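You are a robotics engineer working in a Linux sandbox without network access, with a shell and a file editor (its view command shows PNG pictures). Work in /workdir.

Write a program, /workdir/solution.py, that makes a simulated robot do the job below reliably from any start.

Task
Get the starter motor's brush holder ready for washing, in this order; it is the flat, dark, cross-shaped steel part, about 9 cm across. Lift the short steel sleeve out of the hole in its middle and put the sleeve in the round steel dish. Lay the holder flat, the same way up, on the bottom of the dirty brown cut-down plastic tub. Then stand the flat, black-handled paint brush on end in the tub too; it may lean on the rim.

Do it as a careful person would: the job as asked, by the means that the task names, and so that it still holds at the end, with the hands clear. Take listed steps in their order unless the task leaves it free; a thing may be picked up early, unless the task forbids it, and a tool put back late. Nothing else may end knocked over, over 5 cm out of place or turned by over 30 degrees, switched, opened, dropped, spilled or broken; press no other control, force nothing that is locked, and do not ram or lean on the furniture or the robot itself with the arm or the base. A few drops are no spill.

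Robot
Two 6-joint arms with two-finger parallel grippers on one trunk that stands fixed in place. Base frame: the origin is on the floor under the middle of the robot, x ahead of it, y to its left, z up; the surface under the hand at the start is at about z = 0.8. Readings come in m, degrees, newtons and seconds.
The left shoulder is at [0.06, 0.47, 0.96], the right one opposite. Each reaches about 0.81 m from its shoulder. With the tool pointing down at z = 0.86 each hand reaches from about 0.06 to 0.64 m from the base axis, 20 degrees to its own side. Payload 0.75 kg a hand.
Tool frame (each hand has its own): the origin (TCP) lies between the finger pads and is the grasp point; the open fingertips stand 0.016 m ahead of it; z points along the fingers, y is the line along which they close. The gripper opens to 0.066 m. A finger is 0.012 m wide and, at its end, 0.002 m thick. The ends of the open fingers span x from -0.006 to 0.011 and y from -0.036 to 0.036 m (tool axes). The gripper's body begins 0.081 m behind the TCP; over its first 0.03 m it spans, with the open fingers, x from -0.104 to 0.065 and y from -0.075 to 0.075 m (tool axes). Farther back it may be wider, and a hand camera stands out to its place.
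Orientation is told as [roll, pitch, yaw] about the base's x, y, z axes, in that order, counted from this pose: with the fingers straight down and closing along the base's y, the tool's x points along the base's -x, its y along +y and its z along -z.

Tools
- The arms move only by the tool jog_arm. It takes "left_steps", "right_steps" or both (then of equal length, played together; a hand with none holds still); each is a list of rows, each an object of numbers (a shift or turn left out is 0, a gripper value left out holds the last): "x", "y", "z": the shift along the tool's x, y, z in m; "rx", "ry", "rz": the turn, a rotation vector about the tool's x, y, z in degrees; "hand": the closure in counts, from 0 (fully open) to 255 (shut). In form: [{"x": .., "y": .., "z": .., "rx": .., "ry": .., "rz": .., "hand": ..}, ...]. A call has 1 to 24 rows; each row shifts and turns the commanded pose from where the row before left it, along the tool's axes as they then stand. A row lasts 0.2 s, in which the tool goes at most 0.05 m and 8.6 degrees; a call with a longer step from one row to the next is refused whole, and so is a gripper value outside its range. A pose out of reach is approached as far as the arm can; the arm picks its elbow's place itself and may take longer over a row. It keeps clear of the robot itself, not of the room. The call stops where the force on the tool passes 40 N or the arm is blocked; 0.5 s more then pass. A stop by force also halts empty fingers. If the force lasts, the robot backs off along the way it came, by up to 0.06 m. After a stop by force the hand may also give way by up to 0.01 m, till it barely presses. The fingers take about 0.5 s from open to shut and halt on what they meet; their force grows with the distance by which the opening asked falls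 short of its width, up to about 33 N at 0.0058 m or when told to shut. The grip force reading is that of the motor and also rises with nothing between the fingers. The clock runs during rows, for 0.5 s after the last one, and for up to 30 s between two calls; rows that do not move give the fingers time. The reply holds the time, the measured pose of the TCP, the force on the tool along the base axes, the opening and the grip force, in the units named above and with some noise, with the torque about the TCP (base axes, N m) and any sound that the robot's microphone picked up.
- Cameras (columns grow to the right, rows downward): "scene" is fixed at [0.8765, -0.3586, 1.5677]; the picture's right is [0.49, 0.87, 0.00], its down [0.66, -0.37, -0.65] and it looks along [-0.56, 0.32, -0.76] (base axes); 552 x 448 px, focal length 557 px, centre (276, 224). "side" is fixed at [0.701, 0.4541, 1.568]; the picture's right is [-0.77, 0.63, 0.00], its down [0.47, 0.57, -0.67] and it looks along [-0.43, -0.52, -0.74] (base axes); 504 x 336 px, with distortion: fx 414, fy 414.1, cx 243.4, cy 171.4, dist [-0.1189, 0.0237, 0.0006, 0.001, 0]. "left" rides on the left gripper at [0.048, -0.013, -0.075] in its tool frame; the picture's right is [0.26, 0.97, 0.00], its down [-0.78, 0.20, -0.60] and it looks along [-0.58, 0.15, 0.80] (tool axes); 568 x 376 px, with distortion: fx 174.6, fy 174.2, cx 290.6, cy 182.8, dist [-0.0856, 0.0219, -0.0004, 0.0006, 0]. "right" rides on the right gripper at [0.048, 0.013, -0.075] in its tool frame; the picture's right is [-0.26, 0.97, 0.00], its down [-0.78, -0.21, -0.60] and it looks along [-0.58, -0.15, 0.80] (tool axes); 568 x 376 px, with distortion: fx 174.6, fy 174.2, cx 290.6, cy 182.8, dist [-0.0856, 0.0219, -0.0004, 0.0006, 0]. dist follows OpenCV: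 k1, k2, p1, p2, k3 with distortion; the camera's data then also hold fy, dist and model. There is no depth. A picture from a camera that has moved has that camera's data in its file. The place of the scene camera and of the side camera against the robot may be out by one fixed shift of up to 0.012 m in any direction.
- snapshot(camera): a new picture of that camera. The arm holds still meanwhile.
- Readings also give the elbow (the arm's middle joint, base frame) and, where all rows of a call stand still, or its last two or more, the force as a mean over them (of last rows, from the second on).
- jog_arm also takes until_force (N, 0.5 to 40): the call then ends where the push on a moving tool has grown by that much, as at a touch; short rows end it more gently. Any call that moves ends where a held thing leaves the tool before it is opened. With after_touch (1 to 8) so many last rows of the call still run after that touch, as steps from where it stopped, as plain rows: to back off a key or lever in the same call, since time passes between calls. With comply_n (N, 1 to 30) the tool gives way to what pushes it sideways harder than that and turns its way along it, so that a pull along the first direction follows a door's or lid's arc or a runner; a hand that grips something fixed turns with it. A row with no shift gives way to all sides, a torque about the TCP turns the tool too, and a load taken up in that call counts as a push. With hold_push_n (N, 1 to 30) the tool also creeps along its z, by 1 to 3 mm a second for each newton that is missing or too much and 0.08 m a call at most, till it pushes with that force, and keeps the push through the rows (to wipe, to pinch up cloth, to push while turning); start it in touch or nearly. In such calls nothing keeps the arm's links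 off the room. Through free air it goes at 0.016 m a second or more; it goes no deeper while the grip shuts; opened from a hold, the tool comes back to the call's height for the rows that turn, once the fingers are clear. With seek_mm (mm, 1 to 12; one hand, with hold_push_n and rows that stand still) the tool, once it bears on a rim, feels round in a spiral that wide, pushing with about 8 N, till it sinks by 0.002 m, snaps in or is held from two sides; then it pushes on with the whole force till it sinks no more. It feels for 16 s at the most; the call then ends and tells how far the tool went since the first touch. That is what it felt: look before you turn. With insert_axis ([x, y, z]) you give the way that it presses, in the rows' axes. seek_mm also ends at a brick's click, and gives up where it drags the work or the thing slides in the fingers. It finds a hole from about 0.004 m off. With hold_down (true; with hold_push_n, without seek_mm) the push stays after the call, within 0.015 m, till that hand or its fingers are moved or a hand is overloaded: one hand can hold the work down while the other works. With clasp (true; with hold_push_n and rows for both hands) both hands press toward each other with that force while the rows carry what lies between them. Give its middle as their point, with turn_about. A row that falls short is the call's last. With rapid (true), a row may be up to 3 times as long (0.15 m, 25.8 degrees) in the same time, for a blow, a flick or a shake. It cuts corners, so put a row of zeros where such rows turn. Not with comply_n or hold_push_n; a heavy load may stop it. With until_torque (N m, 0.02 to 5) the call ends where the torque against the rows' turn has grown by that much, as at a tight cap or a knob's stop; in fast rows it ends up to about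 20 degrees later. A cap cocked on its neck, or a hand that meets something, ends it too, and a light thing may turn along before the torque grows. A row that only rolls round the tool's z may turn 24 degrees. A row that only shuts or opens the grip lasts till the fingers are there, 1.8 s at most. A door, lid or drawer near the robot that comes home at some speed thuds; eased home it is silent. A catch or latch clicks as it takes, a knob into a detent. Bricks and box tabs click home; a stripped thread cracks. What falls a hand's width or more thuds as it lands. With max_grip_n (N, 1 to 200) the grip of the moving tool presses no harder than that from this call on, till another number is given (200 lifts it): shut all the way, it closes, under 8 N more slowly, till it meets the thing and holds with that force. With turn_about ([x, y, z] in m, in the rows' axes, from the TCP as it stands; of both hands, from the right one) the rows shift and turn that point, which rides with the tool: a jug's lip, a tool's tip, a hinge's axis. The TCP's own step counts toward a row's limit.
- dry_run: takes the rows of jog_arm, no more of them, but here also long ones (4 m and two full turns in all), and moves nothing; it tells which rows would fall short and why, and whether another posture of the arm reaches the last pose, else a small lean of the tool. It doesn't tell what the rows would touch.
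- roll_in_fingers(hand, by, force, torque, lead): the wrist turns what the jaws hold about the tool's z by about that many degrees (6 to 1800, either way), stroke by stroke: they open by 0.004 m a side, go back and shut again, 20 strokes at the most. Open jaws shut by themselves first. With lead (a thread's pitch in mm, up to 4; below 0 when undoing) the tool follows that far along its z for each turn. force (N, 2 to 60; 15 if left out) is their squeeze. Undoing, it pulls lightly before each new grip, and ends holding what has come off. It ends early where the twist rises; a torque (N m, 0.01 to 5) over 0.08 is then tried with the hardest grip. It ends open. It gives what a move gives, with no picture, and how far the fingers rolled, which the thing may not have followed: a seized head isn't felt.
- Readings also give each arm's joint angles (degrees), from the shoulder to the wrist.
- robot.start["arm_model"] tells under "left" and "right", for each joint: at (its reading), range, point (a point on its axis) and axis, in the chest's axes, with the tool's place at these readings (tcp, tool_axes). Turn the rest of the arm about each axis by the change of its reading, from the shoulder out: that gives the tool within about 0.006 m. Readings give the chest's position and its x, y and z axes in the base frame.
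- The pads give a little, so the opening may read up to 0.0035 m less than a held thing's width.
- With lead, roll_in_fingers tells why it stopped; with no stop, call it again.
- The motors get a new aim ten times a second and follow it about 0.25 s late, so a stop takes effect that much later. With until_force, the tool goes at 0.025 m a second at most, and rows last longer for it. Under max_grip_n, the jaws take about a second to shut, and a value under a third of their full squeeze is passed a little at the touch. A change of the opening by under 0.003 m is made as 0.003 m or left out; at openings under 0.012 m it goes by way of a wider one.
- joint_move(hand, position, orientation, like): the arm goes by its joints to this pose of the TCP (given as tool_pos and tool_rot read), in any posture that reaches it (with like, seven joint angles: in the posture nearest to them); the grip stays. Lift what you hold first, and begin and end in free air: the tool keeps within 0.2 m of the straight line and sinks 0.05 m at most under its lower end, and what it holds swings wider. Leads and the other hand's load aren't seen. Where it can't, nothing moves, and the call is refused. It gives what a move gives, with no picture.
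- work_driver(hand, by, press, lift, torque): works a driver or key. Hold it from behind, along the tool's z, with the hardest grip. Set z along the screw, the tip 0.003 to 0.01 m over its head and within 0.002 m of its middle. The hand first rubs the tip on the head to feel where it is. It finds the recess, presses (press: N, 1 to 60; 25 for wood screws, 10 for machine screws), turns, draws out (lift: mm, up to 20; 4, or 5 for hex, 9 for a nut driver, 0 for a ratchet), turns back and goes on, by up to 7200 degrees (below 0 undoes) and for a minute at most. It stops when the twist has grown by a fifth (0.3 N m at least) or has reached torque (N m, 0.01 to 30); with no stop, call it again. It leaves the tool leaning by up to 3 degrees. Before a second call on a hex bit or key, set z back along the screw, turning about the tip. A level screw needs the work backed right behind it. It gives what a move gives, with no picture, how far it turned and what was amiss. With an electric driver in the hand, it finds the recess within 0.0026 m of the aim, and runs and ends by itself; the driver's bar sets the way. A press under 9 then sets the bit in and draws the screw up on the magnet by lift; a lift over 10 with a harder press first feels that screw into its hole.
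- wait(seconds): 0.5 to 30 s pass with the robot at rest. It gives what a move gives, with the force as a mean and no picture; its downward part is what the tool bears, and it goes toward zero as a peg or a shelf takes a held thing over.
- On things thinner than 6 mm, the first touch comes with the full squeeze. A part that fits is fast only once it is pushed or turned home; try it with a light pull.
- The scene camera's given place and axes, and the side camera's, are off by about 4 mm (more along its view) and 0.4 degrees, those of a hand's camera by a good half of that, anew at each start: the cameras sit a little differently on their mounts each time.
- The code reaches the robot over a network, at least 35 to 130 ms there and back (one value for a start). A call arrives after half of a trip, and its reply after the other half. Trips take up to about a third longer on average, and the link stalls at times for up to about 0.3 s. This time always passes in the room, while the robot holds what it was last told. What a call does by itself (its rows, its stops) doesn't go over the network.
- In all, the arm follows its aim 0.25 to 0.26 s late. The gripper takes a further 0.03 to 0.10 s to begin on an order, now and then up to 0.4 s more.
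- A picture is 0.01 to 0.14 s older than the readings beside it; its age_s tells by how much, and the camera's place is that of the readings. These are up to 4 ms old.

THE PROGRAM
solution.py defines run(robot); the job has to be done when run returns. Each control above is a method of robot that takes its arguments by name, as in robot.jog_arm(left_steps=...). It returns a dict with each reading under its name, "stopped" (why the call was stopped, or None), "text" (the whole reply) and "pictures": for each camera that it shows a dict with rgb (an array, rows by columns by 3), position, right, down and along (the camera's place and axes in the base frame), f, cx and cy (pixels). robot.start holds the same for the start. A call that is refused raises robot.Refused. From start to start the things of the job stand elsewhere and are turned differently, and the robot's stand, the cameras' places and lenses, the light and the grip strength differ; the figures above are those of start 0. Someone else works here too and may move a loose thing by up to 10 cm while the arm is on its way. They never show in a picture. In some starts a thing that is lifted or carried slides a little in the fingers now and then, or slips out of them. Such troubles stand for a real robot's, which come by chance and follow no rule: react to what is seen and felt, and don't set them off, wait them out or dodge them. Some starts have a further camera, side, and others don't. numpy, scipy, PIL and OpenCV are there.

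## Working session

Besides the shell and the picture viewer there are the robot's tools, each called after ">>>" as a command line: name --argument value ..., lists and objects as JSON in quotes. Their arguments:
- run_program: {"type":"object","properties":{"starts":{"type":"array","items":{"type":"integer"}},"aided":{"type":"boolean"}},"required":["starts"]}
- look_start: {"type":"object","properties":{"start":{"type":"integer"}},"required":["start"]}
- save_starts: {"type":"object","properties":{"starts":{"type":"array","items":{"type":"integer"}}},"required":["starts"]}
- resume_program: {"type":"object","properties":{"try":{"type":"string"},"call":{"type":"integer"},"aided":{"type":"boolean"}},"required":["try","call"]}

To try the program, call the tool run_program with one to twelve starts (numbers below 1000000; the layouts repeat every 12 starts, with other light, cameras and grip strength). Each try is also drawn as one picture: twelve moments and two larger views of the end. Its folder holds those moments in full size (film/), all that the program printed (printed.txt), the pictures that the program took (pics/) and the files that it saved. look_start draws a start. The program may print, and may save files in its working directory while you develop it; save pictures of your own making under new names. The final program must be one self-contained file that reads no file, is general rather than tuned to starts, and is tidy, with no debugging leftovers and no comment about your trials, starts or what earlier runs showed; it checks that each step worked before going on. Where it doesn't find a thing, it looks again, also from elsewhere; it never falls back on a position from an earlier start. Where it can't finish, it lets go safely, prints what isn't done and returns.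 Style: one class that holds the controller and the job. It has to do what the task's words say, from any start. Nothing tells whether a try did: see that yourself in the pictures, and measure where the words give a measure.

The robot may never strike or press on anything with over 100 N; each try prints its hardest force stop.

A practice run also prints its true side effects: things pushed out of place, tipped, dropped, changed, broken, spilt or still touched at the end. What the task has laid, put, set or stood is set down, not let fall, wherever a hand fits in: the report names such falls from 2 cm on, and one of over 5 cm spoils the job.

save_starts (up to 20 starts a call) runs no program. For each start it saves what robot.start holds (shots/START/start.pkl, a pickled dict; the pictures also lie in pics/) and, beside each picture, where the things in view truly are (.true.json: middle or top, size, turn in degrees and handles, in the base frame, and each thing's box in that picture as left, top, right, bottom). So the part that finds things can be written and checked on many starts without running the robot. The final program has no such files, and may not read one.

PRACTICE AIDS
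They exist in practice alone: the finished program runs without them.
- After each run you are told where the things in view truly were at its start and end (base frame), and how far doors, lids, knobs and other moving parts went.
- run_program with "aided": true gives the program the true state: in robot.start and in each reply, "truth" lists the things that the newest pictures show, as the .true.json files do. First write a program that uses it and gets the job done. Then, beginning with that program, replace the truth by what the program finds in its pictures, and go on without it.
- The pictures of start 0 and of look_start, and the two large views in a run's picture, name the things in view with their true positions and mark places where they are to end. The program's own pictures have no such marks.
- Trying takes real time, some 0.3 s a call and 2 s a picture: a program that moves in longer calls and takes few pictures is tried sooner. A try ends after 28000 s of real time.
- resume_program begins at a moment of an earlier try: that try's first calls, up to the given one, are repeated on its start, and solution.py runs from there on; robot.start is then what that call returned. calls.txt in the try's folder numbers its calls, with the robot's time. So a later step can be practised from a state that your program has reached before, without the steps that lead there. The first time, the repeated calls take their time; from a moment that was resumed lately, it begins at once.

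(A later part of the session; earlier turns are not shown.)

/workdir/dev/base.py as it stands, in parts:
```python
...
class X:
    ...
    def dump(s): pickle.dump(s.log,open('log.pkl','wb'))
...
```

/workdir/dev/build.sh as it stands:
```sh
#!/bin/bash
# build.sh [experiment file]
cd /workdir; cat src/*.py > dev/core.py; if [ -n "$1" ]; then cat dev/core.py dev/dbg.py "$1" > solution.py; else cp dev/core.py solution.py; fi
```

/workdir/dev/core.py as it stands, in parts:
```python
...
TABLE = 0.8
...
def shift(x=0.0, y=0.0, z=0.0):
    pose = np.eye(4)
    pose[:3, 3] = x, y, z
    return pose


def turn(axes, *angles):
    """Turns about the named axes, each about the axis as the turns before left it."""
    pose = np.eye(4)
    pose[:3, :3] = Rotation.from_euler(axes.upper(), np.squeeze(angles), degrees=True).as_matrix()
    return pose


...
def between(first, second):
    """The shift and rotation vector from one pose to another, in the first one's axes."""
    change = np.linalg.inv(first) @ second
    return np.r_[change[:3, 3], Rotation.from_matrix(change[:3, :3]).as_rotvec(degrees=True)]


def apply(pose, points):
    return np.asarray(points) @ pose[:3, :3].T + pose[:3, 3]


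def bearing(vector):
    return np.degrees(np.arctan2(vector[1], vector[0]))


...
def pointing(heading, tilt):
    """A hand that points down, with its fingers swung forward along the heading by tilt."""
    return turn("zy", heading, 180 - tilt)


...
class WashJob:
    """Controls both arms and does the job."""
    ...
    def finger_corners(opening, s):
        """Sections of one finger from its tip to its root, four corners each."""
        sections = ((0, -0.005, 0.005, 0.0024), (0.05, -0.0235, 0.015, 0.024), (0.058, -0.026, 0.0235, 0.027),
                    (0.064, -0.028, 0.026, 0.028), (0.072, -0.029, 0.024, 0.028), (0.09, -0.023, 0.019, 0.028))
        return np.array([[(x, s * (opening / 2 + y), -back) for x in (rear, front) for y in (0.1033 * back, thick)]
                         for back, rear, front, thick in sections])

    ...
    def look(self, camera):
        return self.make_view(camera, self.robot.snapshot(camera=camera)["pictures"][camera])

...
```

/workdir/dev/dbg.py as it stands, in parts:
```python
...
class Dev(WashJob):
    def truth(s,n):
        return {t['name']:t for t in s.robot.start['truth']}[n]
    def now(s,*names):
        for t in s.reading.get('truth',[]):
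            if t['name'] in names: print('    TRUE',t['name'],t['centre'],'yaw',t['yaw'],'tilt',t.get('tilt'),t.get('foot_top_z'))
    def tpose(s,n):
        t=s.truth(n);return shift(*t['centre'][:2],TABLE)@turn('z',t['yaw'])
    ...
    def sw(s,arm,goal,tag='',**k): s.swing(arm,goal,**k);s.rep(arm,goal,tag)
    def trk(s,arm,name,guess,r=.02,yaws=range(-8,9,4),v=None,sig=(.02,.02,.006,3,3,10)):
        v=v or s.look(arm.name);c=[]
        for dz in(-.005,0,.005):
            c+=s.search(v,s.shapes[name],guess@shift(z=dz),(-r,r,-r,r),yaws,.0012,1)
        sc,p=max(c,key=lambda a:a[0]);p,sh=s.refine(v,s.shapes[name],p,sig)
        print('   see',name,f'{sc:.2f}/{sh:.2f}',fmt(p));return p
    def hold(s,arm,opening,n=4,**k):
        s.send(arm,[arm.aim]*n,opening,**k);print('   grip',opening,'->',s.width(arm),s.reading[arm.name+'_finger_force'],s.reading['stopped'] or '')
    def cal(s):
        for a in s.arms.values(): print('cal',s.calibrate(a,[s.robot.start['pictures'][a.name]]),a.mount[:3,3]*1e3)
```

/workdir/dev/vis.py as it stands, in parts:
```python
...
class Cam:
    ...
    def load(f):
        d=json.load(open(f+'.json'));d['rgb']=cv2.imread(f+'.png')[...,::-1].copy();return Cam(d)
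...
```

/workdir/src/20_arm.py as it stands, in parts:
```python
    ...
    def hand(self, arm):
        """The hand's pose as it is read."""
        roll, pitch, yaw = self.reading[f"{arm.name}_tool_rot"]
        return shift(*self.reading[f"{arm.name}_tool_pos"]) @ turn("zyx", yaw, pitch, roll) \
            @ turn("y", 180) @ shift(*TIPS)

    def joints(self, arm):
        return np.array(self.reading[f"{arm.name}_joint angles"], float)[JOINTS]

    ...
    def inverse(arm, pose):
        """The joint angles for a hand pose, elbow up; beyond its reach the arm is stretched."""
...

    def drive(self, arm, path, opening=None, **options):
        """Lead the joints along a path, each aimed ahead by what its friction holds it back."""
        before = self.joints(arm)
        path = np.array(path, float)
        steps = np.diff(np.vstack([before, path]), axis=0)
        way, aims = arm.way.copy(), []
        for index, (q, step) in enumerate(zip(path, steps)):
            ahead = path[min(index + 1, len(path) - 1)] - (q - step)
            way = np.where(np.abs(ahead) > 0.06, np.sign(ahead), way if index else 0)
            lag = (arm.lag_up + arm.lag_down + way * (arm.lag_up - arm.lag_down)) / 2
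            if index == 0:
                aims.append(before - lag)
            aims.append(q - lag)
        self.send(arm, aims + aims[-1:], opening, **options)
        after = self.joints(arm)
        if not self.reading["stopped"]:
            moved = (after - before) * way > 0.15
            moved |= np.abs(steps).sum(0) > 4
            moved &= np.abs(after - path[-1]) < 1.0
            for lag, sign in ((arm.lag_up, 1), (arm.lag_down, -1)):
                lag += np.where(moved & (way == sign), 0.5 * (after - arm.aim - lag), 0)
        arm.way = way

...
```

```bash
cd /workdir && cat runs/004_start0/printed.txt; ls runs/004_start0 runs/004_start0/pics | head -80; cat dev/mont.py dev/zm.py dev/t_scene.py dev/vis.py dev/scal.py; cat shots/0/*.true.json | head -150; ls shots/0 shots/0/pics
```

```text
cal 0.9154929577464789 [ 46.2 -13.6 -93.7]
cal 0.9295774647887324 [ 45.3  13.7 -93. ]
park       t3 err [-0.8  0.9  2.6] [-0.6 -1.  -0.2] dq [-0.2 -0.8  0.1  0.5 -0.3 -0.4] q3 116 F [11.1, 4.8, 5.7] w 0.066 0.1 
above      t6 err [ 0.5  0.5 -2.8] [0.1 0.3 0.1] dq [-0.   0.4 -0.4 -0.1  0.2 -0.2] q3 41 F [-17.4, 23.1, -1.4] w 0.0459 0.1 
   see holder 0.86/1.00 [412.8 -48.2 795.8] yaw -88.1 slope 2.3
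near       t9 err [0.6 0.3 0.9] [0.1 0.1 0.1] dq [-0.1  0.1 -0.3 -0.   0.3 -0.1] q3 47 F [5.1, -3.6, 5.2] w 0.0459 0.1 
   see holder 0.84/1.00 [410.6 -50.5 796.4] yaw -88.4 slope 2.6
fix        t10 err [ 0.3  0.3 -0.7] [-0.1 -0.  -0.4] dq [-0.1  0.1  0.   0.  -0.   0.3] q3 47 F [0.0, 1.1, -0.2] w 0.0459 0.1 
fix        t11 err [-1.5 -0.6 -0.6] [ 0.   0.1 -0.1] dq [ 0.1  0.1 -0.1 -0.1  0.1  0.3] q3 47 F [-1.1, 1.5, -4.5] w 0.0459 0.1 
fix        t12 err [ 0.6 -0.6  0.3] [-0.1 -0.2 -0.1] dq [ 0.  -0.   0.   0.  -0.3  0. ] q3 47 F [10.6, -16.1, -1.6] w 0.0459 0.1 
fix        t14 err [-1.   0.9 -0.4] [ 0.3  0.2 -0. ] dq [ 0.  -0.   0.   0.   0.4  0. ] q3 47 F [-2.6, 4.4, -2.0] w 0.0459 0.1 
nearer     t16 err [-0.5 -0.3 -0.1] [ 0.1  0.2 -0.1] dq [ 0.1  0.2 -0.5 -0.1  0.5  0.2] q3 47 F [2.3, -1.4, 4.6] w 0.0459 0.1 
   see holder 0.84/1.00 [410.3 -51.2 796.1] yaw -88.6 slope 2.2
fix        t17 err [ 0.6  1.4 -5.3] [-0.   0.3 -0.1] dq [-0.1  0.3  0.3 -0.2 -0.5  0.1] q3 49 F [18.3, -24.3, -2.5] w 0.0459 0.0 
fix        t18 err [-0.6  0.5 -2.2] [0.2 0.2 0.1] dq [ 0.   0.3 -0.4 -0.1  0.4 -0. ] q3 48 F [0.3, -0.2, -5.8] w 0.0459 0.0 
in         t20 err [-0.2 -0.9  2.9] [-0.2 -0.3  0.1] dq [ 0.1 -0.3  0.1 -0.1 -0.1  0. ] q3 49 F [3.0, -4.1, 7.5] w 0.0459 0.0 
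   see holder 0.64/0.98 [409.6 -51.5 796.1] yaw -88.7 slope 2.0
tip in holder [ 0.7  0.5 10.8]
press      t22 err [ 0.2 -2.3  6.8] [-0.2 -0.8 -0.1] dq [ 0.  -0.6  0.2  0.3 -0.2 -0. ] q3 50 F [8.9, -12.1, 13.1] w 0.0462 0.7 
   see holder 0.64/0.98 [409.6 -52.  795.9] yaw -88.6 slope 2.0
tip in holder [1.6 0.3 9.1]
ease       t24 err [0.7 0.1 1. ] [-0.1  0.1  0.1] dq [-0.   0.1 -0.4 -0.2  0.3 -0.1] q3 49 F [-17.0, 22.7, 2.6] w 0.0462 0.1 
   see holder 0.63/0.96 [409.8 -50.2 796.1] yaw -89.0 slope 1.8
tip in holder [1.6 0.4 8.9]
   grip 0 -> 0.0297 12.5 
    TRUE keeper sleeve [0.411, -0.05, 0.809] yaw -90.0 tilt 0 [0.8, 0.818]
    TRUE brush holder [0.412, -0.05, 0.806] yaw -90.0 tilt 0 [0.8, 0.813]
lift       t30 err [ -2.7   1.5 -10.3] [ 0.1  0.5 -0.1] dq [ 0.2  0.3  1.2 -0.2 -1.   0.1] q3 48 F [2.0, -2.7, -8.0] w 0.0294 15.1 
   see holder 0.61/0.88 [409.7 -47.1 796.3] yaw -88.7 slope 2.3
    TRUE keeper sleeve [0.408, -0.046, 0.83] yaw -91.0 tilt 1 [0.821, 0.84]
    TRUE brush holder [0.409, -0.046, 0.806] yaw -90.0 tilt 0 [0.8, 0.813]
lift       t32 err [-1.3  0.9 -9.8] [ 0.5  0.7 -0. ] dq [ 0.   0.8  0.2 -0.  -0.2 -0.1] q3 41 F [-1.7, 1.9, -8.1] w 0.0294 15.6 
    TRUE keeper sleeve [0.408, -0.048, 0.881] yaw -91.0 tilt 1 [0.871, 0.89]
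    TRUE brush holder [0.409, -0.046, 0.806] yaw -90.0 tilt 0 [0.8, 0.813]
dish       t34 err [-2.2 -0.5  3. ] [ 0.2 -0.9  0. ] dq [ 0.1 -0.9  0.8  0.6 -0.8 -0.5] q3 106 F [13.2, -11.9, -2.0] w 0.0294 15.8 
   see dish 0.58/0.83 [422.5 183.7 798. ] yaw -0.0 slope 2.2
low        t36 err [-1.2  0.4  1.4] [ 0.4 -0.5 -0.3] dq [-0.1 -0.4  0.5  0.9 -0.4 -0.6] q3 109 F [2.7, -0.8, 6.6] w 0.0294 16.0 
   see dish 0.55/0.69 [422.7 182.4 795. ] yaw 0.0 slope 1.5
    TRUE keeper sleeve [0.421, 0.188, 0.836] yaw -45.0 tilt 0 [0.827, 0.845]
down       t39 err [-1.9 -1.3  7.9] [ 0.1 -0.8  0.2] dq [ 0.2 -1.3  0.6  0.3 -0.1 -0.3] q3 109 F [-11.5, 7.0, 14.7] w 0.0297 16.4 
    TRUE keeper sleeve [0.421, 0.187, 0.823] yaw -44.0 tilt 0 [0.814, 0.832]
   grip 0.045 -> 0.0444 0.0 
up         t43 err [-0.3  1.2  0.3] [-0.3 -0.5 -0.2] dq [ 0.  -0.4  0.7 -0.3 -0.8  0.3] q3 104 F [0.2, 0.2, -8.1] w 0.0444 0.1 
   see sleeve 0.77/0.69 [418.1 185.6 819.9] yaw -0.0 slope 2.9
    TRUE keeper sleeve [0.421, 0.187, 0.823] yaw -44.0 tilt 0 [0.814, 0.832]
park       t46 err [0.7 2.9 2.5] [ 0.1 -1.7 -0.5] dq [-0.8 -1.2  0.5  0.1 -0.9 -0.4] q3 117 F [10.8, -4.9, 3.6] w 0.0444 0.0 
[-0.3 -0.5  0.2  0.  -0.4 -0.9] [-0.2  1.6  0.3  0.7 -0.2  0.2]
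runs/004_start0:
calls.txt
film
film.png
pics
printed.txt
solution.py

runs/004_start0/pics:
000_left.json
000_left.png
000_right.json
000_right.png
000_scene.json
000_scene.png
000_side.json
000_side.png
004_left.json
004_left.png
006_left.json
006_left.png
013_left.json
013_left.png
018_left.json
018_left.png
020_left.json
020_left.png
023_left.json
023_left.png
025_left.json
025_left.png
028_left.json
028_left.png
030_left.json
030_left.png
031_scene.json
031_scene.png
033_left.json
033_left.png
035_left.json
035_left.png
038_left.json
038_left.png
041_left.json
041_left.png
044_scene.json
044_scene.png
045_side.json
045_side.png
import sys,cv2,numpy as np
def mont(files,cols,out,scale=1.0,labels=None):
    ims=[cv2.imread(f) if isinstance(f,str) else f for f in files]
    ims=[i for i in ims if i is not None]
    ims=[cv2.resize(i,None,fx=scale,fy=scale,interpolation=cv2.INTER_CUBIC if scale>1 else cv2.INTER_AREA) for i in ims]
    h=max(i.shape[0] for i in ims);w=max(i.shape[1] for i in ims)
    rows=(len(ims)+cols-1)//cols
    M=np.zeros((rows*h,cols*w,3),np.uint8)
    for k,i in enumerate(ims):
        r,c=divmod(k,cols);M[r*h:r*h+i.shape[0],c*w:c*w+i.shape[1]]=i
        cv2.putText(M,str(labels[k]) if labels else str(k),(c*w+3,r*h+14),0,0.5,(0,255,255),1)
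    cv2.imwrite(out,M)
if __name__=='__main__':
    mont(sys.argv[4:],int(sys.argv[2]),sys.argv[1],float(sys.argv[3]))
import sys,cv2,numpy as np
sys.path.insert(0,'dev');from mont import mont
# zm.py out cols scale x0 y0 x1 y1 files
out,cols,sc=sys.argv[1],int(sys.argv[2]),float(sys.argv[3]);x0,y0,x1,y1=map(int,sys.argv[4:8])
ims=[(255*(cv2.imread(f)[y0:y1,x0:x1]/255.)**0.7).astype(np.uint8) for f in sys.argv[8:]]
mont(ims,cols,out,sc,[f.split('/')[-1][:-4] for f in sys.argv[8:]])
import sys,pickle,time;sys.path.insert(0,'dev')
from core import *
from scal import truth
np.set_printoptions(precision=1,suppress=True,linewidth=200)
NM={'holder':'brush holder','tub':'cut-down tub','dish':'steel parts dish','brush':'paint brush'}
for s in map(int,sys.argv[1:]):
    st=pickle.load(open(f'shots/{s}/start.pkl','rb'));j=WashJob(SimpleNamespace(start=st));T=truth(s)
    o=[]
    for h,a in j.arms.items():
        sh=j.calibrate(a,[st['pictures'][h]]);o.append(f"{h} {sh:.2f} {a.mount[:3,3]*1e3} ik {np.abs(j.inverse(a,j.hand(a))-j.joints(a)).max():.2f}")
    print(s,*o)
    for c in j.fixed_cameras:
        v=j.make_view(c,st['pictures'][c]);o=[];t0=time.time()
        for n,yaws in(('holder',range(0,90,5)),('tub',[0]),('dish',[0]),('brush',np.arange(0,360,3))):
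            R=j.search(v,j.shapes[n],shift(z=TABLE),BENCH,yaws,0.002)
            F=[(sc,*j.refine(v,j.shapes[n],p,[.02,.02,.004,.5,.5,10])) for sc,p in R]
            err=lambda p:np.hypot(*(p[:2,3]-T[NM[n]]['centre'][:2]))
            g=[f for f in F if err(f[1])<.03];b=[f for f in F if err(f[1])>=.03]
            o.append(f"{n} "+(f"{g[0][0]:.2f}/{g[0][2]:.2f} e{err(g[0][1])*1e3:2.0f}" if g else 'MISSING      ')+(f" x{b[0][0]:.2f}/{max(f[2] for f in b):.2f}" if b else ' '*11)+(f" y{wrap(bearing(g[0][1][:2,0])-T[NM[n]]['yaw']):.0f}" if g and n=='brush' else ''))
        print(f'   {c:5s}',' | '.join(o),f'{time.time()-t0:.1f}s')
import numpy as np,cv2,json
from scipy.spatial.transform import Rotation as Rot
from scipy.optimize import least_squares
from scipy import ndimage as ndi
class Cam:
    def __init__(s,d):
        s.C=np.array(d['position'],float); s.R=Rot.from_matrix(np.array([d['right'],d['down'],d['along']],float).T).as_matrix()
        s.f=d['f'];s.fy=d.get('fy',d['f']);s.cx=d['cx'];s.cy=d['cy'];s.k=np.array(d.get('dist',[0]*5),float); s.rgb=d.get('rgb')
    @staticmethod
    def load(f):
        d=json.load(open(f+'.json'));d['rgb']=cv2.imread(f+'.png')[...,::-1].copy();return Cam(d)
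    def pix(s,X):
        x=X[...,0]/X[...,2];y=X[...,1]/X[...,2];r=x*x+y*y;k1,k2,p1,p2,k3=s.k
        g=1+r*(k1+r*(k2+r*k3))
        return np.stack([s.f*(x*g+2*p1*x*y+p2*(r+2*x*x))+s.cx-.5,s.fy*(y*g+p1*(r+2*y*y)+2*p2*x*y)+s.cy-.5],-1)
    def proj(s,P): return s.pix((P-s.C)@s.R)
    def ray(s,uv):
        uv=np.asarray(uv,float).reshape(-1,1,2)+.5
        n=cv2.undistortPointsIter(uv,np.array([[s.f,0,s.cx],[0,s.fy,s.cy],[0,0,1]]),s.k,None,None,(3,50,1e-9))[:,0]
        return np.c_[n,np.ones(len(n))]@s.R.T
    def onz(s,uv,z):
        r=s.ray(uv);return s.C+r*((z-s.C[2])/r[:,2])[:,None]
    def ortho(s,c,z,half,res,yaw=0):
        g=np.arange(-half,half+res/2,res);A,B=np.meshgrid(g,-g);co,si=np.cos(np.radians(yaw)),np.sin(np.radians(yaw))
        P=np.stack([c[0]+co*A-si*B,c[1]+si*A+co*B,np.full_like(A,z)],-1);u=s.proj(P).astype(np.float32)
        return cv2.remap(s.rgb,u[...,0],u[...,1],cv2.INTER_CUBIC)
    def moved(s,v,about):
        import copy;c=copy.copy(s);Q=Rot.from_rotvec(v[3:]).as_matrix();c.R=Q@s.R;c.C=about+Q@(s.C-about)+v[:3];return c
def gam(im,g=0.7): return (255*(np.clip(im,0,255)/255.)**g).astype(np.uint8)
import sys,pickle;sys.path.insert(0,'dev')
from vis import *;from base import *;from mont import mont
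import glob
np.set_printoptions(precision=2,suppress=True,linewidth=200)
def truth(s):
    T={}
    for f in glob.glob(f'shots/{s}/pics/*.true.json'):
        for t in json.load(open(f))['things']: T.setdefault(t['name'],t)
    return T
if __name__=='__main__':
    ims=[]
    for s in (3,6,17,18):
        cm=Cam.load(f'shots/{s}/pics/000_scene');T=truth(s)
        for n,z,h in(('cut-down tub',.874,.08),('steel parts dish',.842,.1)):
            ims.append(gam(cm.ortho(T[n]['centre'],z,h,h/200,T[n]['yaw'])[...,::-1]))
    for s in (3,6,17,18,4,11,14,19):
        cm=Cam.load(f'shots/{s}/pics/000_scene');T=truth(s);n='paint brush'
        ims.append(gam(cm.ortho(T[n]['centre'],.811,.12,.12/200,T[n]['yaw'])[...,::-1]))
    mont(ims,4,'/tmp/a.png')
shots/0:
pics
start.pkl

shots/0/pics:
000_left.json
000_left.png
000_left.true.json
000_right.json
000_right.png
000_right.true.json
000_scene.json
000_scene.png
000_scene.true.json
000_side.json
000_side.png
000_side.true.jsoncat: 'shots/0/*.true.json': No such file or directory
```

View /workdir/start0/pics/000_scene.png

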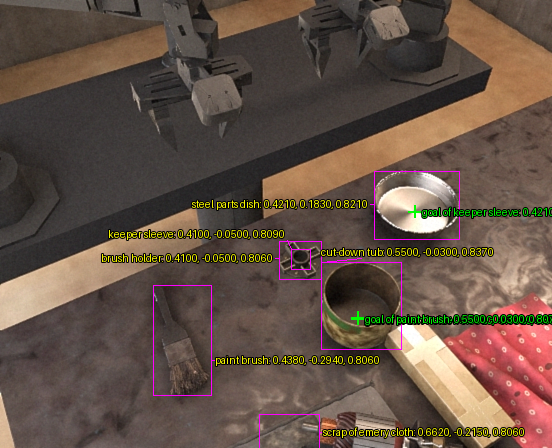

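```bash
cd /workdir && P=runs/004_start0/pics; python dev/mont.py /tmp/a.png 3 1 $P/004_left.png $P/013_left.png $P/025_left.png $P/030_left.png $P/033_left.png $P/035_left.png $P/038_left.png $P/041_left.png $P/044_scene.png; cat shots/0/pics/000_scene.true.json | python -c "
import json,sys
d=json.load(sys.stdin)
for k,v in d.items():
    if k=='things':
        for t in v: print(t)
    else: print(k,v)"; cat dev/clear.py; cat runs/004_start0/calls.txt | head -20
```

```text
time_s 0.0
{'name': 'keeper sleeve', 'centre': [0.41, -0.05, 0.809], 'size': [0.03, 0.03, 0.018], 'yaw': -90.0, 'tilt': 0, 'foot_top_z': [0.8, 0.818], 'box': [291, 249, 310, 269]}
{'name': 'dish', 'top': [0.421, 0.183, 0.814], 'size': [0.094, 0.094], 'yaw': -64.0}
{'name': 'brush holder', 'centre': [0.41, -0.05, 0.806], 'size': [0.074, 0.074, 0.013], 'yaw': -90.0, 'tilt': 0, 'foot_top_z': [0.8, 0.813], 'box': [279, 241, 321, 279]}
{'name': 'wash tub', 'top': [0.55, -0.03, 0.804], 'size': [0.079, 0.079], 'yaw': -90.0}
{'name': 'paint brush', 'centre': [0.438, -0.294, 0.806], 'size': [0.197, 0.042, 0.013], 'yaw': -6.0, 'tilt': 0, 'foot_top_z': [0.8, 0.813], 'box': [153, 285, 211, 395]}
{'name': 'cut-down tub', 'centre': [0.55, -0.03, 0.837], 'size': [0.114, 0.111, 0.074], 'yaw': -90.0, 'tilt': 0, 'foot_top_z': [0.8, 0.874], 'box': [321, 262, 401, 349]}
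{'name': 'steel parts dish', 'centre': [0.421, 0.183, 0.821], 'size': [0.15, 0.146, 0.042], 'yaw': -64.0, 'tilt': 0, 'foot_top_z': [0.8, 0.842], 'box': [374, 171, 459, 239]}
{'name': 'scrap of emery cloth', 'centre': [0.662, -0.215, 0.806], 'corners': [[0.682, -0.174, 0.807], [0.646, -0.172, 0.805], [0.642, -0.257, 0.807], [0.679, -0.258, 0.806]], 'top_z': 0.809, 'own_corners': [[0.646, -0.172, 0.805], [0.642, -0.257, 0.807], [0.679, -0.258, 0.806], [0.682, -0.174, 0.807]], 'lies_open': 0.94, 'box': [259, 414, 319, 448]}
import sys;sys.path.insert(0,'dev')
from base import *
def cloud(w):
    F=[]
    for d in np.arange(0,.092,.002):
        hx=min(.0045+.33*d,.029) if d<.075 else .029-(d-.075)*.5; y=w/2+min(.001+.48*d,.029)
        for x in np.linspace(-hx,hx,9):
            for s in(-1,1): F.append([x+.0015,s*y,.016-d]);F.append([x+.0015,s*w/2,.016-d])
    g=lambda a,b,n:np.linspace(a,b,n)
    B=np.stack(np.meshgrid(g(-.03,.024,19),g(-.075,.075,51),[-.076]),-1).reshape(-1,3)
    C=np.stack(np.meshgrid(g(.042,.064,7),g(.003,.023,7),g(-.094,-.072,7)),-1).reshape(-1,3)
    D=np.stack(np.meshgrid(g(-.11,-.05,15),g(-.023,.023,9),g(-.135,-.108,3)),-1).reshape(-1,3)
    return np.array(F),B,C,D
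def dist(P):
    r=np.hypot(P[:,0],P[:,1]);dr=np.abs(r-.0555)-.001;dz=P[:,2]-.074
    return np.where(dz>0,np.hypot(dr.clip(0),dz),dr).min()
for flip in(0,1):
  print('flip',flip)
  for t in(0,10,15,20,25,30,35,40):
    R=toolR(0,t,flip);row=[]
    for p in(-.01,0,.01,.02,.03,.04):
        tip=np.array([p,0,.004+.005+.0045*np.sin(np.radians(t))]);tcp=tip-R@[.0015,0,.016]
        row.append('/'.join('%3d'%min(99,1e3*dist(c@R.T+tcp)) for c in cloud(.024)))
    print('%2d'%t,'wristback %3d'%(216*np.sin(np.radians(t))),' | '.join(row))
1 2.9 s jog_arm
2 6.5 s jog_arm
3 6.6 s snapshot
4 8.7 s jog_arm
5 8.8 s snapshot
6 10.1 s jog_arm
7 11.3 s jog_arm
8 12.5 s jog_arm
9 13.7 s jog_arm
10 15.5 s jog_arm
11 15.6 s snapshot
12 16.9 s jog_arm
13 18.1 s jog_arm
14 20.1 s jog_arm
15 20.3 s snapshot
16 22.1 s jog_arm
17 22.2 s snapshot
18 23.5 s jog_arm
19 23.6 s snapshot
20 26.9 s jog_arm
```

View /tmp/a.png

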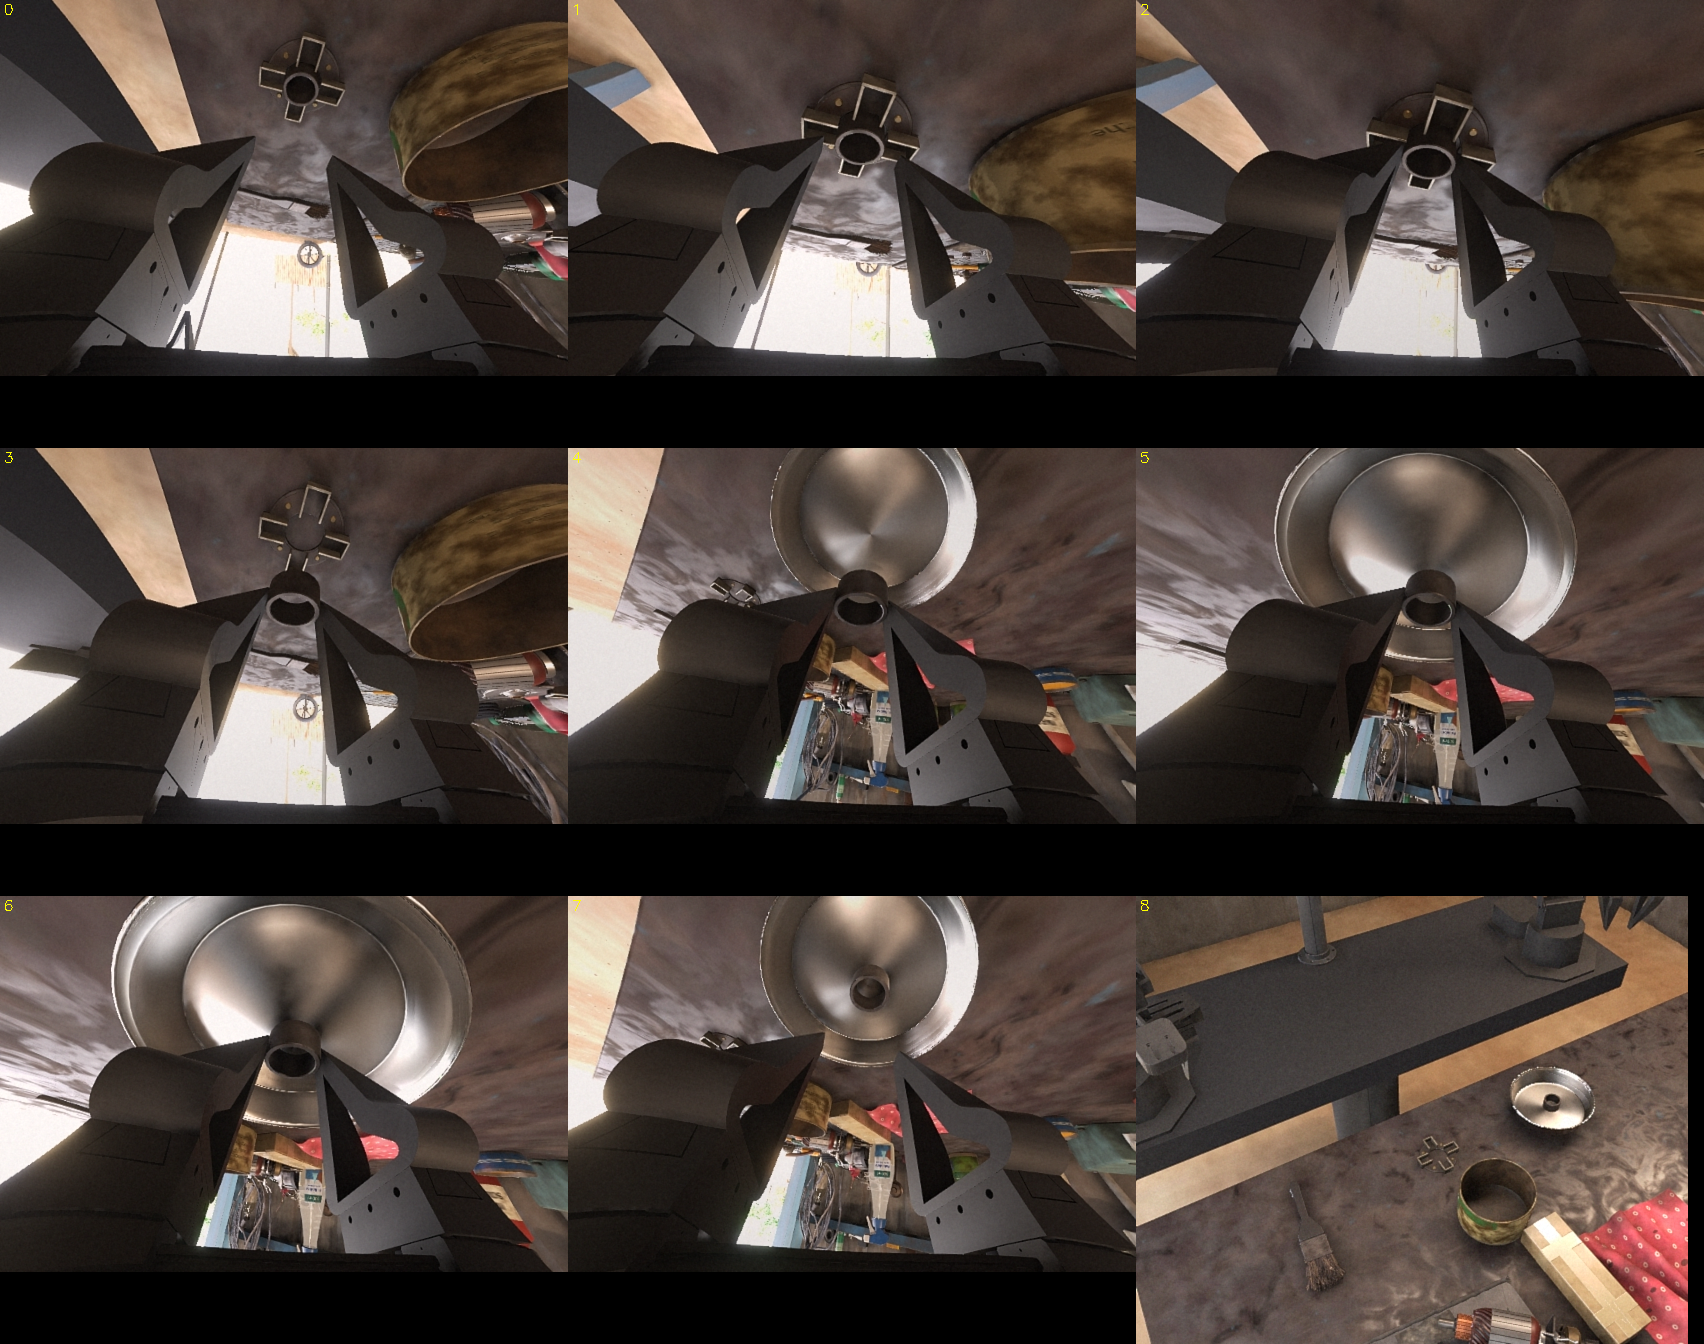

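```bash
cd /workdir && cat > dev/clear2.py <<'E'
import sys,pickle;sys.path.insert(0,'dev')
from core import *
np.set_printoptions(precision=1,suppress=True,linewidth=200)
st=pickle.load(open('shots/0/start.pkl','rb'));j=WashJob(SimpleNamespace(start=st));R=j.arms['right']
print(R.limits.T, R.crank, R.shoulder)
def cloud(w):
    F=[]
    for s in(-1,1):
        c=j.finger_corners(w,s)
        for a,b in zip(c,c[1:]): F.append(np.linspace(a,b,12).reshape(-1,3))
    g=np.linspace
    box=lambda *a:np.stack(np.meshgrid(*a),-1).reshape(-1,3)
    return np.vstack(F),box(g(-.0335,.0205,19),g(-.075,.075,51),[-.092]),box(g(.0385,.0605,7),g(.002,.024,7),g(-.11,-.088,7)),box(g(-.1135,-.0535,15),g(-.023,.023,9),[-.124])
def dist(P):
    r=np.hypot(P[:,0],P[:,1]);dr=np.abs(r-.0555)-.001;dz=P[:,2]-.074
    return np.where(dz>0,np.hypot(dr.clip(0),dz),dr).min()
for flip in(0,180):
  print('flip',flip)
  for t in(10,15,20,25,28,30,35):
    row=[]
    for p in(.01,.015,.02,.025,.03,.035,.04):
        H=shift(p,0,.004+.007)@pointing(0,t)@turn('z',flip)
        w=apply(H,-R.to_tips)+[.668,0,-.16]
        row.append('/'.join('%2d'%min(99,1e3*dist(apply(H,c))) for c in cloud(.021)[:3])+' %3d'%(1e3*np.linalg.norm(w)))
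    print('%2d'%t,' | '.join(row))
E
bash dev/build.sh; python dev/clear2.py; for s in 0 5 13 17; do python - <<E
import pickle
st=pickle.load(open('shots/$s/start.pkl','rb'));print(st['chest position'],st['left_tool_pos'],st['right_tool_pos'],st['arm_model']['left']['point'][1])
E
done
```

```text
[[-175. -104.    2. -175. -105. -175.]
 [ 175.   70.  178.  175.  126.  175.]] 11.236285882091986 [ 0.1 -0.5  1. ]
flip 0
10  7/24/14 647 |  5/24/13 652 |  2/24/13 657 |  0/24/13 662 |  0/24/13 667 |  0/24/15 672 |  0/24/17 677
15  4/20/10 628 |  7/20/ 8 633 |  6/20/ 7 638 |  3/20/ 6 643 |  0/20/ 6 648 |  0/20/ 6 653 |  0/20/ 9 658
20  0/16/ 6 609 |  4/16/ 4 614 |  7/16/ 2 619 |  6/16/ 1 624 |  3/16/ 0 629 |  0/16/ 0 634 |  0/16/ 1 639
25  0/11/ 5 591 |  0/11/ 0 596 |  3/11/ 0 601 |  6/11/ 0 606 |  7/11/ 0 611 |  3/11/ 0 616 |  0/11/ 0 621
28  0/ 8/ 8 581 |  0/ 8/ 3 586 |  0/ 8/ 0 591 |  4/ 8/ 0 596 |  7/ 8/ 0 601 |  6/ 8/ 0 606 |  2/ 8/ 0 611
30  0/ 6/10 574 |  0/ 6/ 5 579 |  0/ 6/ 0 584 |  2/ 6/ 0 589 |  5/ 6/ 0 594 |  7/ 6/ 0 599 |  4/ 6/ 0 604
35  0/ 2/15 557 |  0/ 0/10 562 |  0/ 0/ 5 567 |  0/ 0/ 0 572 |  0/ 0/ 0 577 |  4/ 0/ 0 582 |  7/ 0/ 0 587
flip 180
10  5/21/32 640 |  6/21/31 645 |  3/21/30 650 |  0/21/30 655 |  0/21/30 660 |  0/21/30 665 |  0/21/30 670
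15  1/17/36 621 |  4/17/35 626 |  7/17/34 631 |  4/17/33 636 |  1/17/32 641 |  0/17/31 646 |  0/17/31 651
20  0/11/41 603 |  1/11/39 608 |  4/11/37 613 |  7/11/36 618 |  4/11/34 623 |  1/11/33 628 |  0/11/32 633
25  0/ 6/44 585 |  0/ 6/42 590 |  0/ 6/41 595 |  3/ 6/39 600 |  6/ 6/37 605 |  5/ 6/35 610 |  1/ 6/34 615
28  0/ 5/44 575 |  0/ 2/43 580 |  0/ 2/42 584 |  1/ 2/41 589 |  4/ 2/39 594 |  7/ 2/37 599 |  4/ 2/35 604
30  0/ 4/44 568 |  0/ 1/44 573 |  0/ 0/43 578 |  0/ 0/41 583 |  2/ 0/40 588 |  6/ 0/38 593 |  5/ 0/36 598
35  0/ 2/42 552 |  0/ 0/43 556 |  0/ 0/43 561 |  0/ 0/43 566 |  0/ 0/41 571 |  2/ 0/40 576 |  5/ 0/38 581
[0.0001, 0.0, 0.96] [0.2731, 0.098, 1.06] [0.3118, -0.1677, 1.0609] [0.06, 0.47, 0.0]
[0.0001, 0.0, 0.96] [0.2886, 0.0327, 1.0596] [0.4397, -0.3523, 1.0602] [0.06, 0.47, 0.0]
[0.0001, 0.0002, 0.9601] [0.2782, 0.0834, 1.0602] [0.4011, -0.319, 1.0615] [0.06, 0.47, 0.0]
[-0.0001, -0.0002, 0.9599] [0.2847, 0.0578, 1.0598] [0.3737, -0.297, 1.1009] [0.06, 0.47, 0.0]
```

```bash
cd /workdir && python - <<'E'
import re
s=open('src/20_arm.py').read()
s=s.replace('''    def drive(self, arm, path, opening=None, **options):''','''    def drive(self, arm, path, opening=None, touching=False, **options):''')
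s=s.replace('''        if not self.reading["stopped"]:
            moved''','''        if not (touching or self.reading["stopped"]):
            moved''')
open('src/20_arm.py','w').write(s)
s=open('dev/dbg.py').read()
s=s.replace('''    def truth(s,n):
        return {t['name']:t for t in s.robot.start['truth']}[n]
''','''    LOG=[];TR={}
    def truth(s,n):
        for t in s.robot.start['truth']: s.TR.setdefault(t['name'],t)
        for t in s.reading.get('truth',[]): s.TR[t['name']]=t
        return s.TR[n]
    def drive(s,arm,path,opening=None,touching=False,**o):
        b=s.joints(arm);super().drive(arm,path,opening,touching,**o)
        s.LOG.append(dict(arm=arm.name,before=b,goal=np.array(path[-1]),aim=arm.aim.copy(),after=s.joints(arm),way=arm.way.copy(),touch=touching,stopped=s.reading['stopped'],n=len(path),F=s.reading[arm.name+'_contact_force'],up=arm.lag_up.copy(),down=arm.lag_down.copy()))
        pickle.dump(s.LOG,open('log.pkl','wb'))
''')
open('dev/dbg.py','w').write(s)
E
cat > dev/e4.py <<'E'
def run(robot):
    s=Dev(robot);s.cal();L,R=s.arms['left'],s.arms['right']
    s.sw(R,shift(.28,-.40,1.03)@pointing(15,0),'park')
    H=s.tpose('brush holder');H=shift(*H[:3,3])
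    G=lambda z:H@shift(z=z)@pointing(-90,22)
    s.sw(L,G(.09),'above',opening=0.046);H=s.trk(L,'holder',H)
    s.st(L,G(.035),'near',pace=.012);H=s.trk(L,'holder',H)
    s.st(L,G(.022),'nearer',pace=.004);H=s.trk(L,'holder',H)
    s.st(L,G(.008),'in',pace=.003,touching=True);H=s.trk(L,'holder',H);print('tip in holder',(np.linalg.inv(H)@s.hand(L))[:3,3]*1e3)
    s.hold(L,0,6,max_grip_n=15);s.now('keeper sleeve','brush holder')
    s.st(L,G(.04),'lift',pace=.004)
    s.st(L,G(.09),'lift');s.look('left');s.now('keeper sleeve','brush holder')
    D=s.tpose('steel parts dish');D=shift(*D[:3,3])
    P=lambda z:D@shift(z=z)@pointing(-45,22)
    s.sw(L,P(.09),'dish');D=s.trk(L,'dish',D,yaws=[0])
    s.st(L,P(.035),'low');s.st(L,P(.019),'down',pace=.004,touching=True);s.now('keeper sleeve')
    s.hold(L,.045);s.st(L,P(.09),'up');s.look('left');s.now('keeper sleeve')
    s.sw(L,shift(.28,.40,1.03)@pointing(-15,0),'park')
    s.look('scene')
    # holder
    H=s.tpose('brush holder');H=shift(*H[:3,3]);t=28
    g=shift(.029,0,.007)@pointing(0,t)@turn('z',180)
    G=lambda z,b=0:H@shift(-b,0,z)@g
    s.sw(R,G(.09,.04),'above',opening=.036);H=s.trk(R,'holder',H)
    s.st(R,G(.045,.03),'near',pace=.012);H=s.trk(R,'holder',H)
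    s.st(R,G(.018,.005),'nearer',pace=.006);H=s.trk(R,'holder',H)
    s.st(R,G(0),'in',pace=.003,touching=True);H=s.trk(R,'holder',H);print('tip in holder',(np.linalg.inv(H)@s.hand(R))[:3,3]*1e3)
    s.hold(R,0,6,max_grip_n=200);s.now('brush holder');H=s.trk(R,'holder',H);inh=np.linalg.inv(s.hand(R))@H
    s.st(R,G(.03),'lift',pace=.006);s.st(R,G(.095),'lift');h=s.trk(R,'holder',s.hand(R)@inh);s.now('brush holder');print('in hand',between(s.hand(R)@inh,h)*[1e3,1e3,1e3,1,1,1])
    T=s.tpose('cut-down tub');T=shift(*T[:3,3]);rad=bearing(T[:3,3]-R.shoulder)
    T=T@turn('z',rad-10)
    P=lambda x,z:T@shift(x,0,z+.004)@g
    print(s.inverse(R,P(.006,0)),s.inverse(R,P(-.008,.07)))
    s.sw(R,P(-.03,.09),'tub');T=s.trk(R,'tub',T,yaws=[0],sig=(.02,.02,.006,3,3,.01));s.now('brush holder','cut-down tub')
    s.st(R,P(-.008,.075),'rim',pace=.008);T=s.trk(R,'tub',T,yaws=[0],sig=(.02,.02,.006,3,3,.01));s.now('brush holder','cut-down tub')
    s.st(R,P(-.002,.035),'mid',pace=.008);T=s.trk(R,'tub',T,yaws=[0],sig=(.02,.02,.006,3,3,.01));s.now('brush holder','cut-down tub')
    s.st(R,P(.005,.012),'low',pace=.005,touching=True);s.trk(R,'tub',T,yaws=[0],sig=(.02,.02,.006,3,3,.01));s.now('brush holder','cut-down tub')
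    s.st(R,P(.006,-.003),'down',pace=.004,touching=True);s.trk(R,'tub',T,yaws=[0],sig=(.02,.02,.006,3,3,.01));s.look('scene');s.now('brush holder','cut-down tub')
    s.hold(R,.023);s.look('right');s.now('brush holder','cut-down tub')
    s.st(R,P(-.002,.035),'up',pace=.006,touching=True);s.st(R,P(-.02,.09),'up');s.trk(R,'holder',T@shift(.006,0,.004));s.now('brush holder','cut-down tub')
    # brush
    B=s.tpose('paint brush');al=22
    g=shift(-.04,0,.005)@pointing(0,al)@turn('z',180)
    G=lambda z,b=0:B@shift(b,0,z)@g
    print(s.inverse(R,G(0)))
    s.sw(R,G(.14,.03),'above',opening=.04);B=s.trk(R,'brush',B)
    s.st(R,G(.06,.02),'near',pace=.015);B=s.trk(R,'brush',B)
    s.st(R,G(.02),'nearer',pace=.008);B=s.trk(R,'brush',B)
    s.st(R,G(0),'in',pace=.004,touching=True);B=s.trk(R,'brush',B);print('tip in brush',(np.linalg.inv(B)@s.hand(R))[:3,3]*1e3)
    s.hold(R,0,6);s.now('paint brush');B=s.trk(R,'brush',B);inh=np.linalg.inv(s.hand(R))@B
    s.st(R,G(.05),'lift',pace=.01);s.st(R,G(.16),'lift');h=s.trk(R,'brush',s.hand(R)@inh);s.now('paint brush');print('in hand',between(s.hand(R)@inh,h)*[1e3,1e3,1e3,1,1,1])
    T=shift(*T[:2,3],TABLE)@turn('z',rad-15)
    P=lambda x,z,lean=13:T@shift(x,0,.017+z)@turn('y',lean)@turn('z',180)@turn('y',90)@shift(-.0985,0,-.0065)@g
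    print(s.inverse(R,P(.02,0)))
    s.sw(R,P(-.11,.08),'back');T2=s.trk(R,'tub',T,yaws=[0],sig=(.02,.02,.006,3,3,.01));s.now('paint brush','cut-down tub')
    s.st(R,P(.01,.075),'over');s.look('right');s.look('scene');s.now('paint brush','cut-down tub')
    s.st(R,P(.02,.02),'mid',pace=.01);s.look('right');s.now('paint brush','cut-down tub')
    s.st(R,P(.022,-.004),'down',pace=.004,touching=True);s.look('right');s.look('scene');s.now('paint brush','cut-down tub')
    s.hold(R,.04);s.look('right');s.now('paint brush','cut-down tub')
    s.st(R,s.hand(R)@shift(z=-.05),'away',pace=.01);s.look('right');s.st(R,P(-.14,.02),'away');s.look('right');s.now('paint brush','cut-down tub')
    s.sw(R,shift(.28,-.40,1.03)@pointing(15,0),'park');s.look('scene')
E
bash dev/build.sh dev/e4.py
```

```text
(no output)
```

>>> run_program --starts '[8]' --aided true

```text
start 8: the program ran to its end; ended at 115 s after 84 calls; force stops 0; side effects: none; picture: runs/005_start8/film.png
truly, at the start (base frame, m): keeper sleeve middle [0.46, 0.0, 0.809], turned -90.0 degrees; dish top [0.525, 0.21, 0.814], turned -122.0 degrees; brush holder middle [0.46, 0.0, 0.806], turned -90.0 degrees; wash tub top [0.584, -0.056, 0.804], turned -9.0 degrees; paint brush middle [0.469, -0.268, 0.806], turned -174.0 degrees; cut-down tub middle [0.584, -0.056, 0.837], turned -9.0 degrees; steel parts dish middle [0.525, 0.21, 0.821], turned -122.0 degrees
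truly, at the end (base frame, m): keeper sleeve middle [0.526, 0.213, 0.823], turned -41.0 degrees; dish top [0.525, 0.21, 0.814], turned -122.0 degrees; brush holder middle [0.469, 0.005, 0.806], turned -90.0 degrees; wash tub top [0.581, -0.061, 0.804], turned -10.0 degrees; paint brush middle [0.609, -0.047, 0.865], turned -157.0 degrees; cut-down tub middle [0.581, -0.061, 0.837], turned -10.0 degrees; steel parts dish middle [0.525, 0.21, 0.821], turned -122.0 degrees
truly, parts that move: centre plate turns from 0 (shut) to 360 (open) degrees: 0 at the start, 0 to 0 on the way, 0 at the end; shift fork turns from 0 (shut) to 22 (open) degrees: -0 at the start, -0 to -0 on the way, -0 at the end; drive pinion slides from 0 (shut) to 15 (open) mm: -0 at the start, -0 to -0 on the way, -0 at the end; spring coil slides from 0 (shut) to 5 (open) mm: 0 at the start, 0 to 0 on the way, 0 at the end
-0.267, 0.807] yaw -173.0 tilt 1 [0.799, 0.814]
   see brush 0.71/0.80 [ 470.5 -268.8  796.4] yaw -173.1 slope 1.9
lift       t89 err [ 0.2  1.2 -0.2] [ 0.1  0.  -0.2] dq [ 0.1  0.4 -0.7 -0.   0.5 -0.1] q3 37 F [-29.8, -13.2, -2.1] w 0.013 33.1 
lift       t92 err [-13.3  -4.2  -8.2] [-0.3 -0.2  0.1] dq [ 0.  -5.4 11.5 -0.3 -6.3 -0.8] q3 23 F [16.7, 6.4, -3.0] w 0.013 33.0 
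   see brush 0.63/0.79 [ 459.8 -270.4  944.4] yaw -173.8 slope 6.7
    TRUE paint brush [0.461, -0.267, 0.955] yaw -175.0 tilt 3 [0.944, 0.966]
in hand [ 3.3 -1.1 -0.8 -1.  -3.1 -0.2]
[ 40.8  45.5  54.  -29.4  30.1  36.3]
back       t95 err [-2.7 -0.8  4.3] [-0.2 -0.5  0.7] dq [ 0.2 -0.8  0.6 -0.3 -0.1  1. ] q3 89 F [13.8, 14.3, 1.1] w 0.013 32.7 
   see tub 0.31/0.60 [587.2 -68.  797. ] yaw 23.3 slope 3.5
    TRUE paint brush [0.505, -0.088, 1.001] yaw -158.0 tilt 81 [0.902, 1.099]
    TRUE cut-down tub [0.587, -0.058, 0.837] yaw -9.0 tilt 0 [0.8, 0.874]
over       t98 err [-2.7 -2.1 -0.4] [-0.2  0.1  0.1] dq [-0.1 -1.   1.8  0.1 -0.7  0.1] q3 50 F [-21.5, -19.0, -7.0] w 0.013 33.2 
    TRUE paint brush [0.615, -0.044, 0.988] yaw -154.0 tilt 81 [0.89, 1.087]
    TRUE cut-down tub [0.587, -0.058, 0.837] yaw -9.0 tilt 0 [0.8, 0.874]
mid        t100 err [-1.7  1.7  8.8] [-0.3 -0.4  0.4] dq [ 0.1 -0.6 -0.4  0.6  0.4 -0.3] q3 51 F [0.3, 2.4, 4.9] w 0.013 33.3 
    TRUE paint brush [0.625, -0.036, 0.942] yaw -155.0 tilt 81 [0.844, 1.041]
    TRUE cut-down tub [0.587, -0.058, 0.837] yaw -9.0 tilt 0 [0.8, 0.874]
down       t103 err [-1.4  2.2  3.7] [-0.3 -0.4  0. ] dq [ 0.1 -0.3  0.  -0.  -0.2  0.1] q3 54 F [3.4, 4.1, 5.2] w 0.013 32.9 
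    TRUE paint brush [0.627, -0.034, 0.913] yaw -153.0 tilt 81 [0.814, 1.012]
    TRUE cut-down tub [0.588, -0.057, 0.837] yaw -9.0 tilt 0 [0.8, 0.874]
   grip 0.04 -> 0.0398 0.1 
    TRUE paint brush [0.609, -0.047, 0.865] yaw -157.0 tilt 36 [0.801, 0.929]
    TRUE cut-down tub [0.581, -0.061, 0.837] yaw -10.0 tilt 0 [0.8, 0.874]
away       t108 err [ 0.9  0.8 -4. ] [ 0.3 -0.1 -0.2] dq [ 0.   0.5 -0.1 -0.9 -0.2  0.7] q3 68 F [19.0, 17.7, -1.7] w 0.0398 0.0 
away       t110 err [1.  0.3 5.7] [-0.2 -0.9  0.2] dq [-0.1 -0.4 -0.  -0.9 -0.4  0.8] q3 102 F [12.5, 13.1, -1.9] w 0.0398 0.0 
    TRUE paint brush [0.609, -0.047, 0.865] yaw -157.0 tilt 36 [0.801, 0.929]
    TRUE cut-down tub [0.581, -0.061, 0.837] yaw -10.0 tilt 0 [0.8, 0.874]
park       t114 err [-3.2 -2.4  3.7] [-0.4 -1.2 -0. ] dq [-0.7 -1.6  0.5  0.4 -0.1 -0.7] q3 117 F [10.5, 5.1, 4.3] w 0.0398 0.1
```

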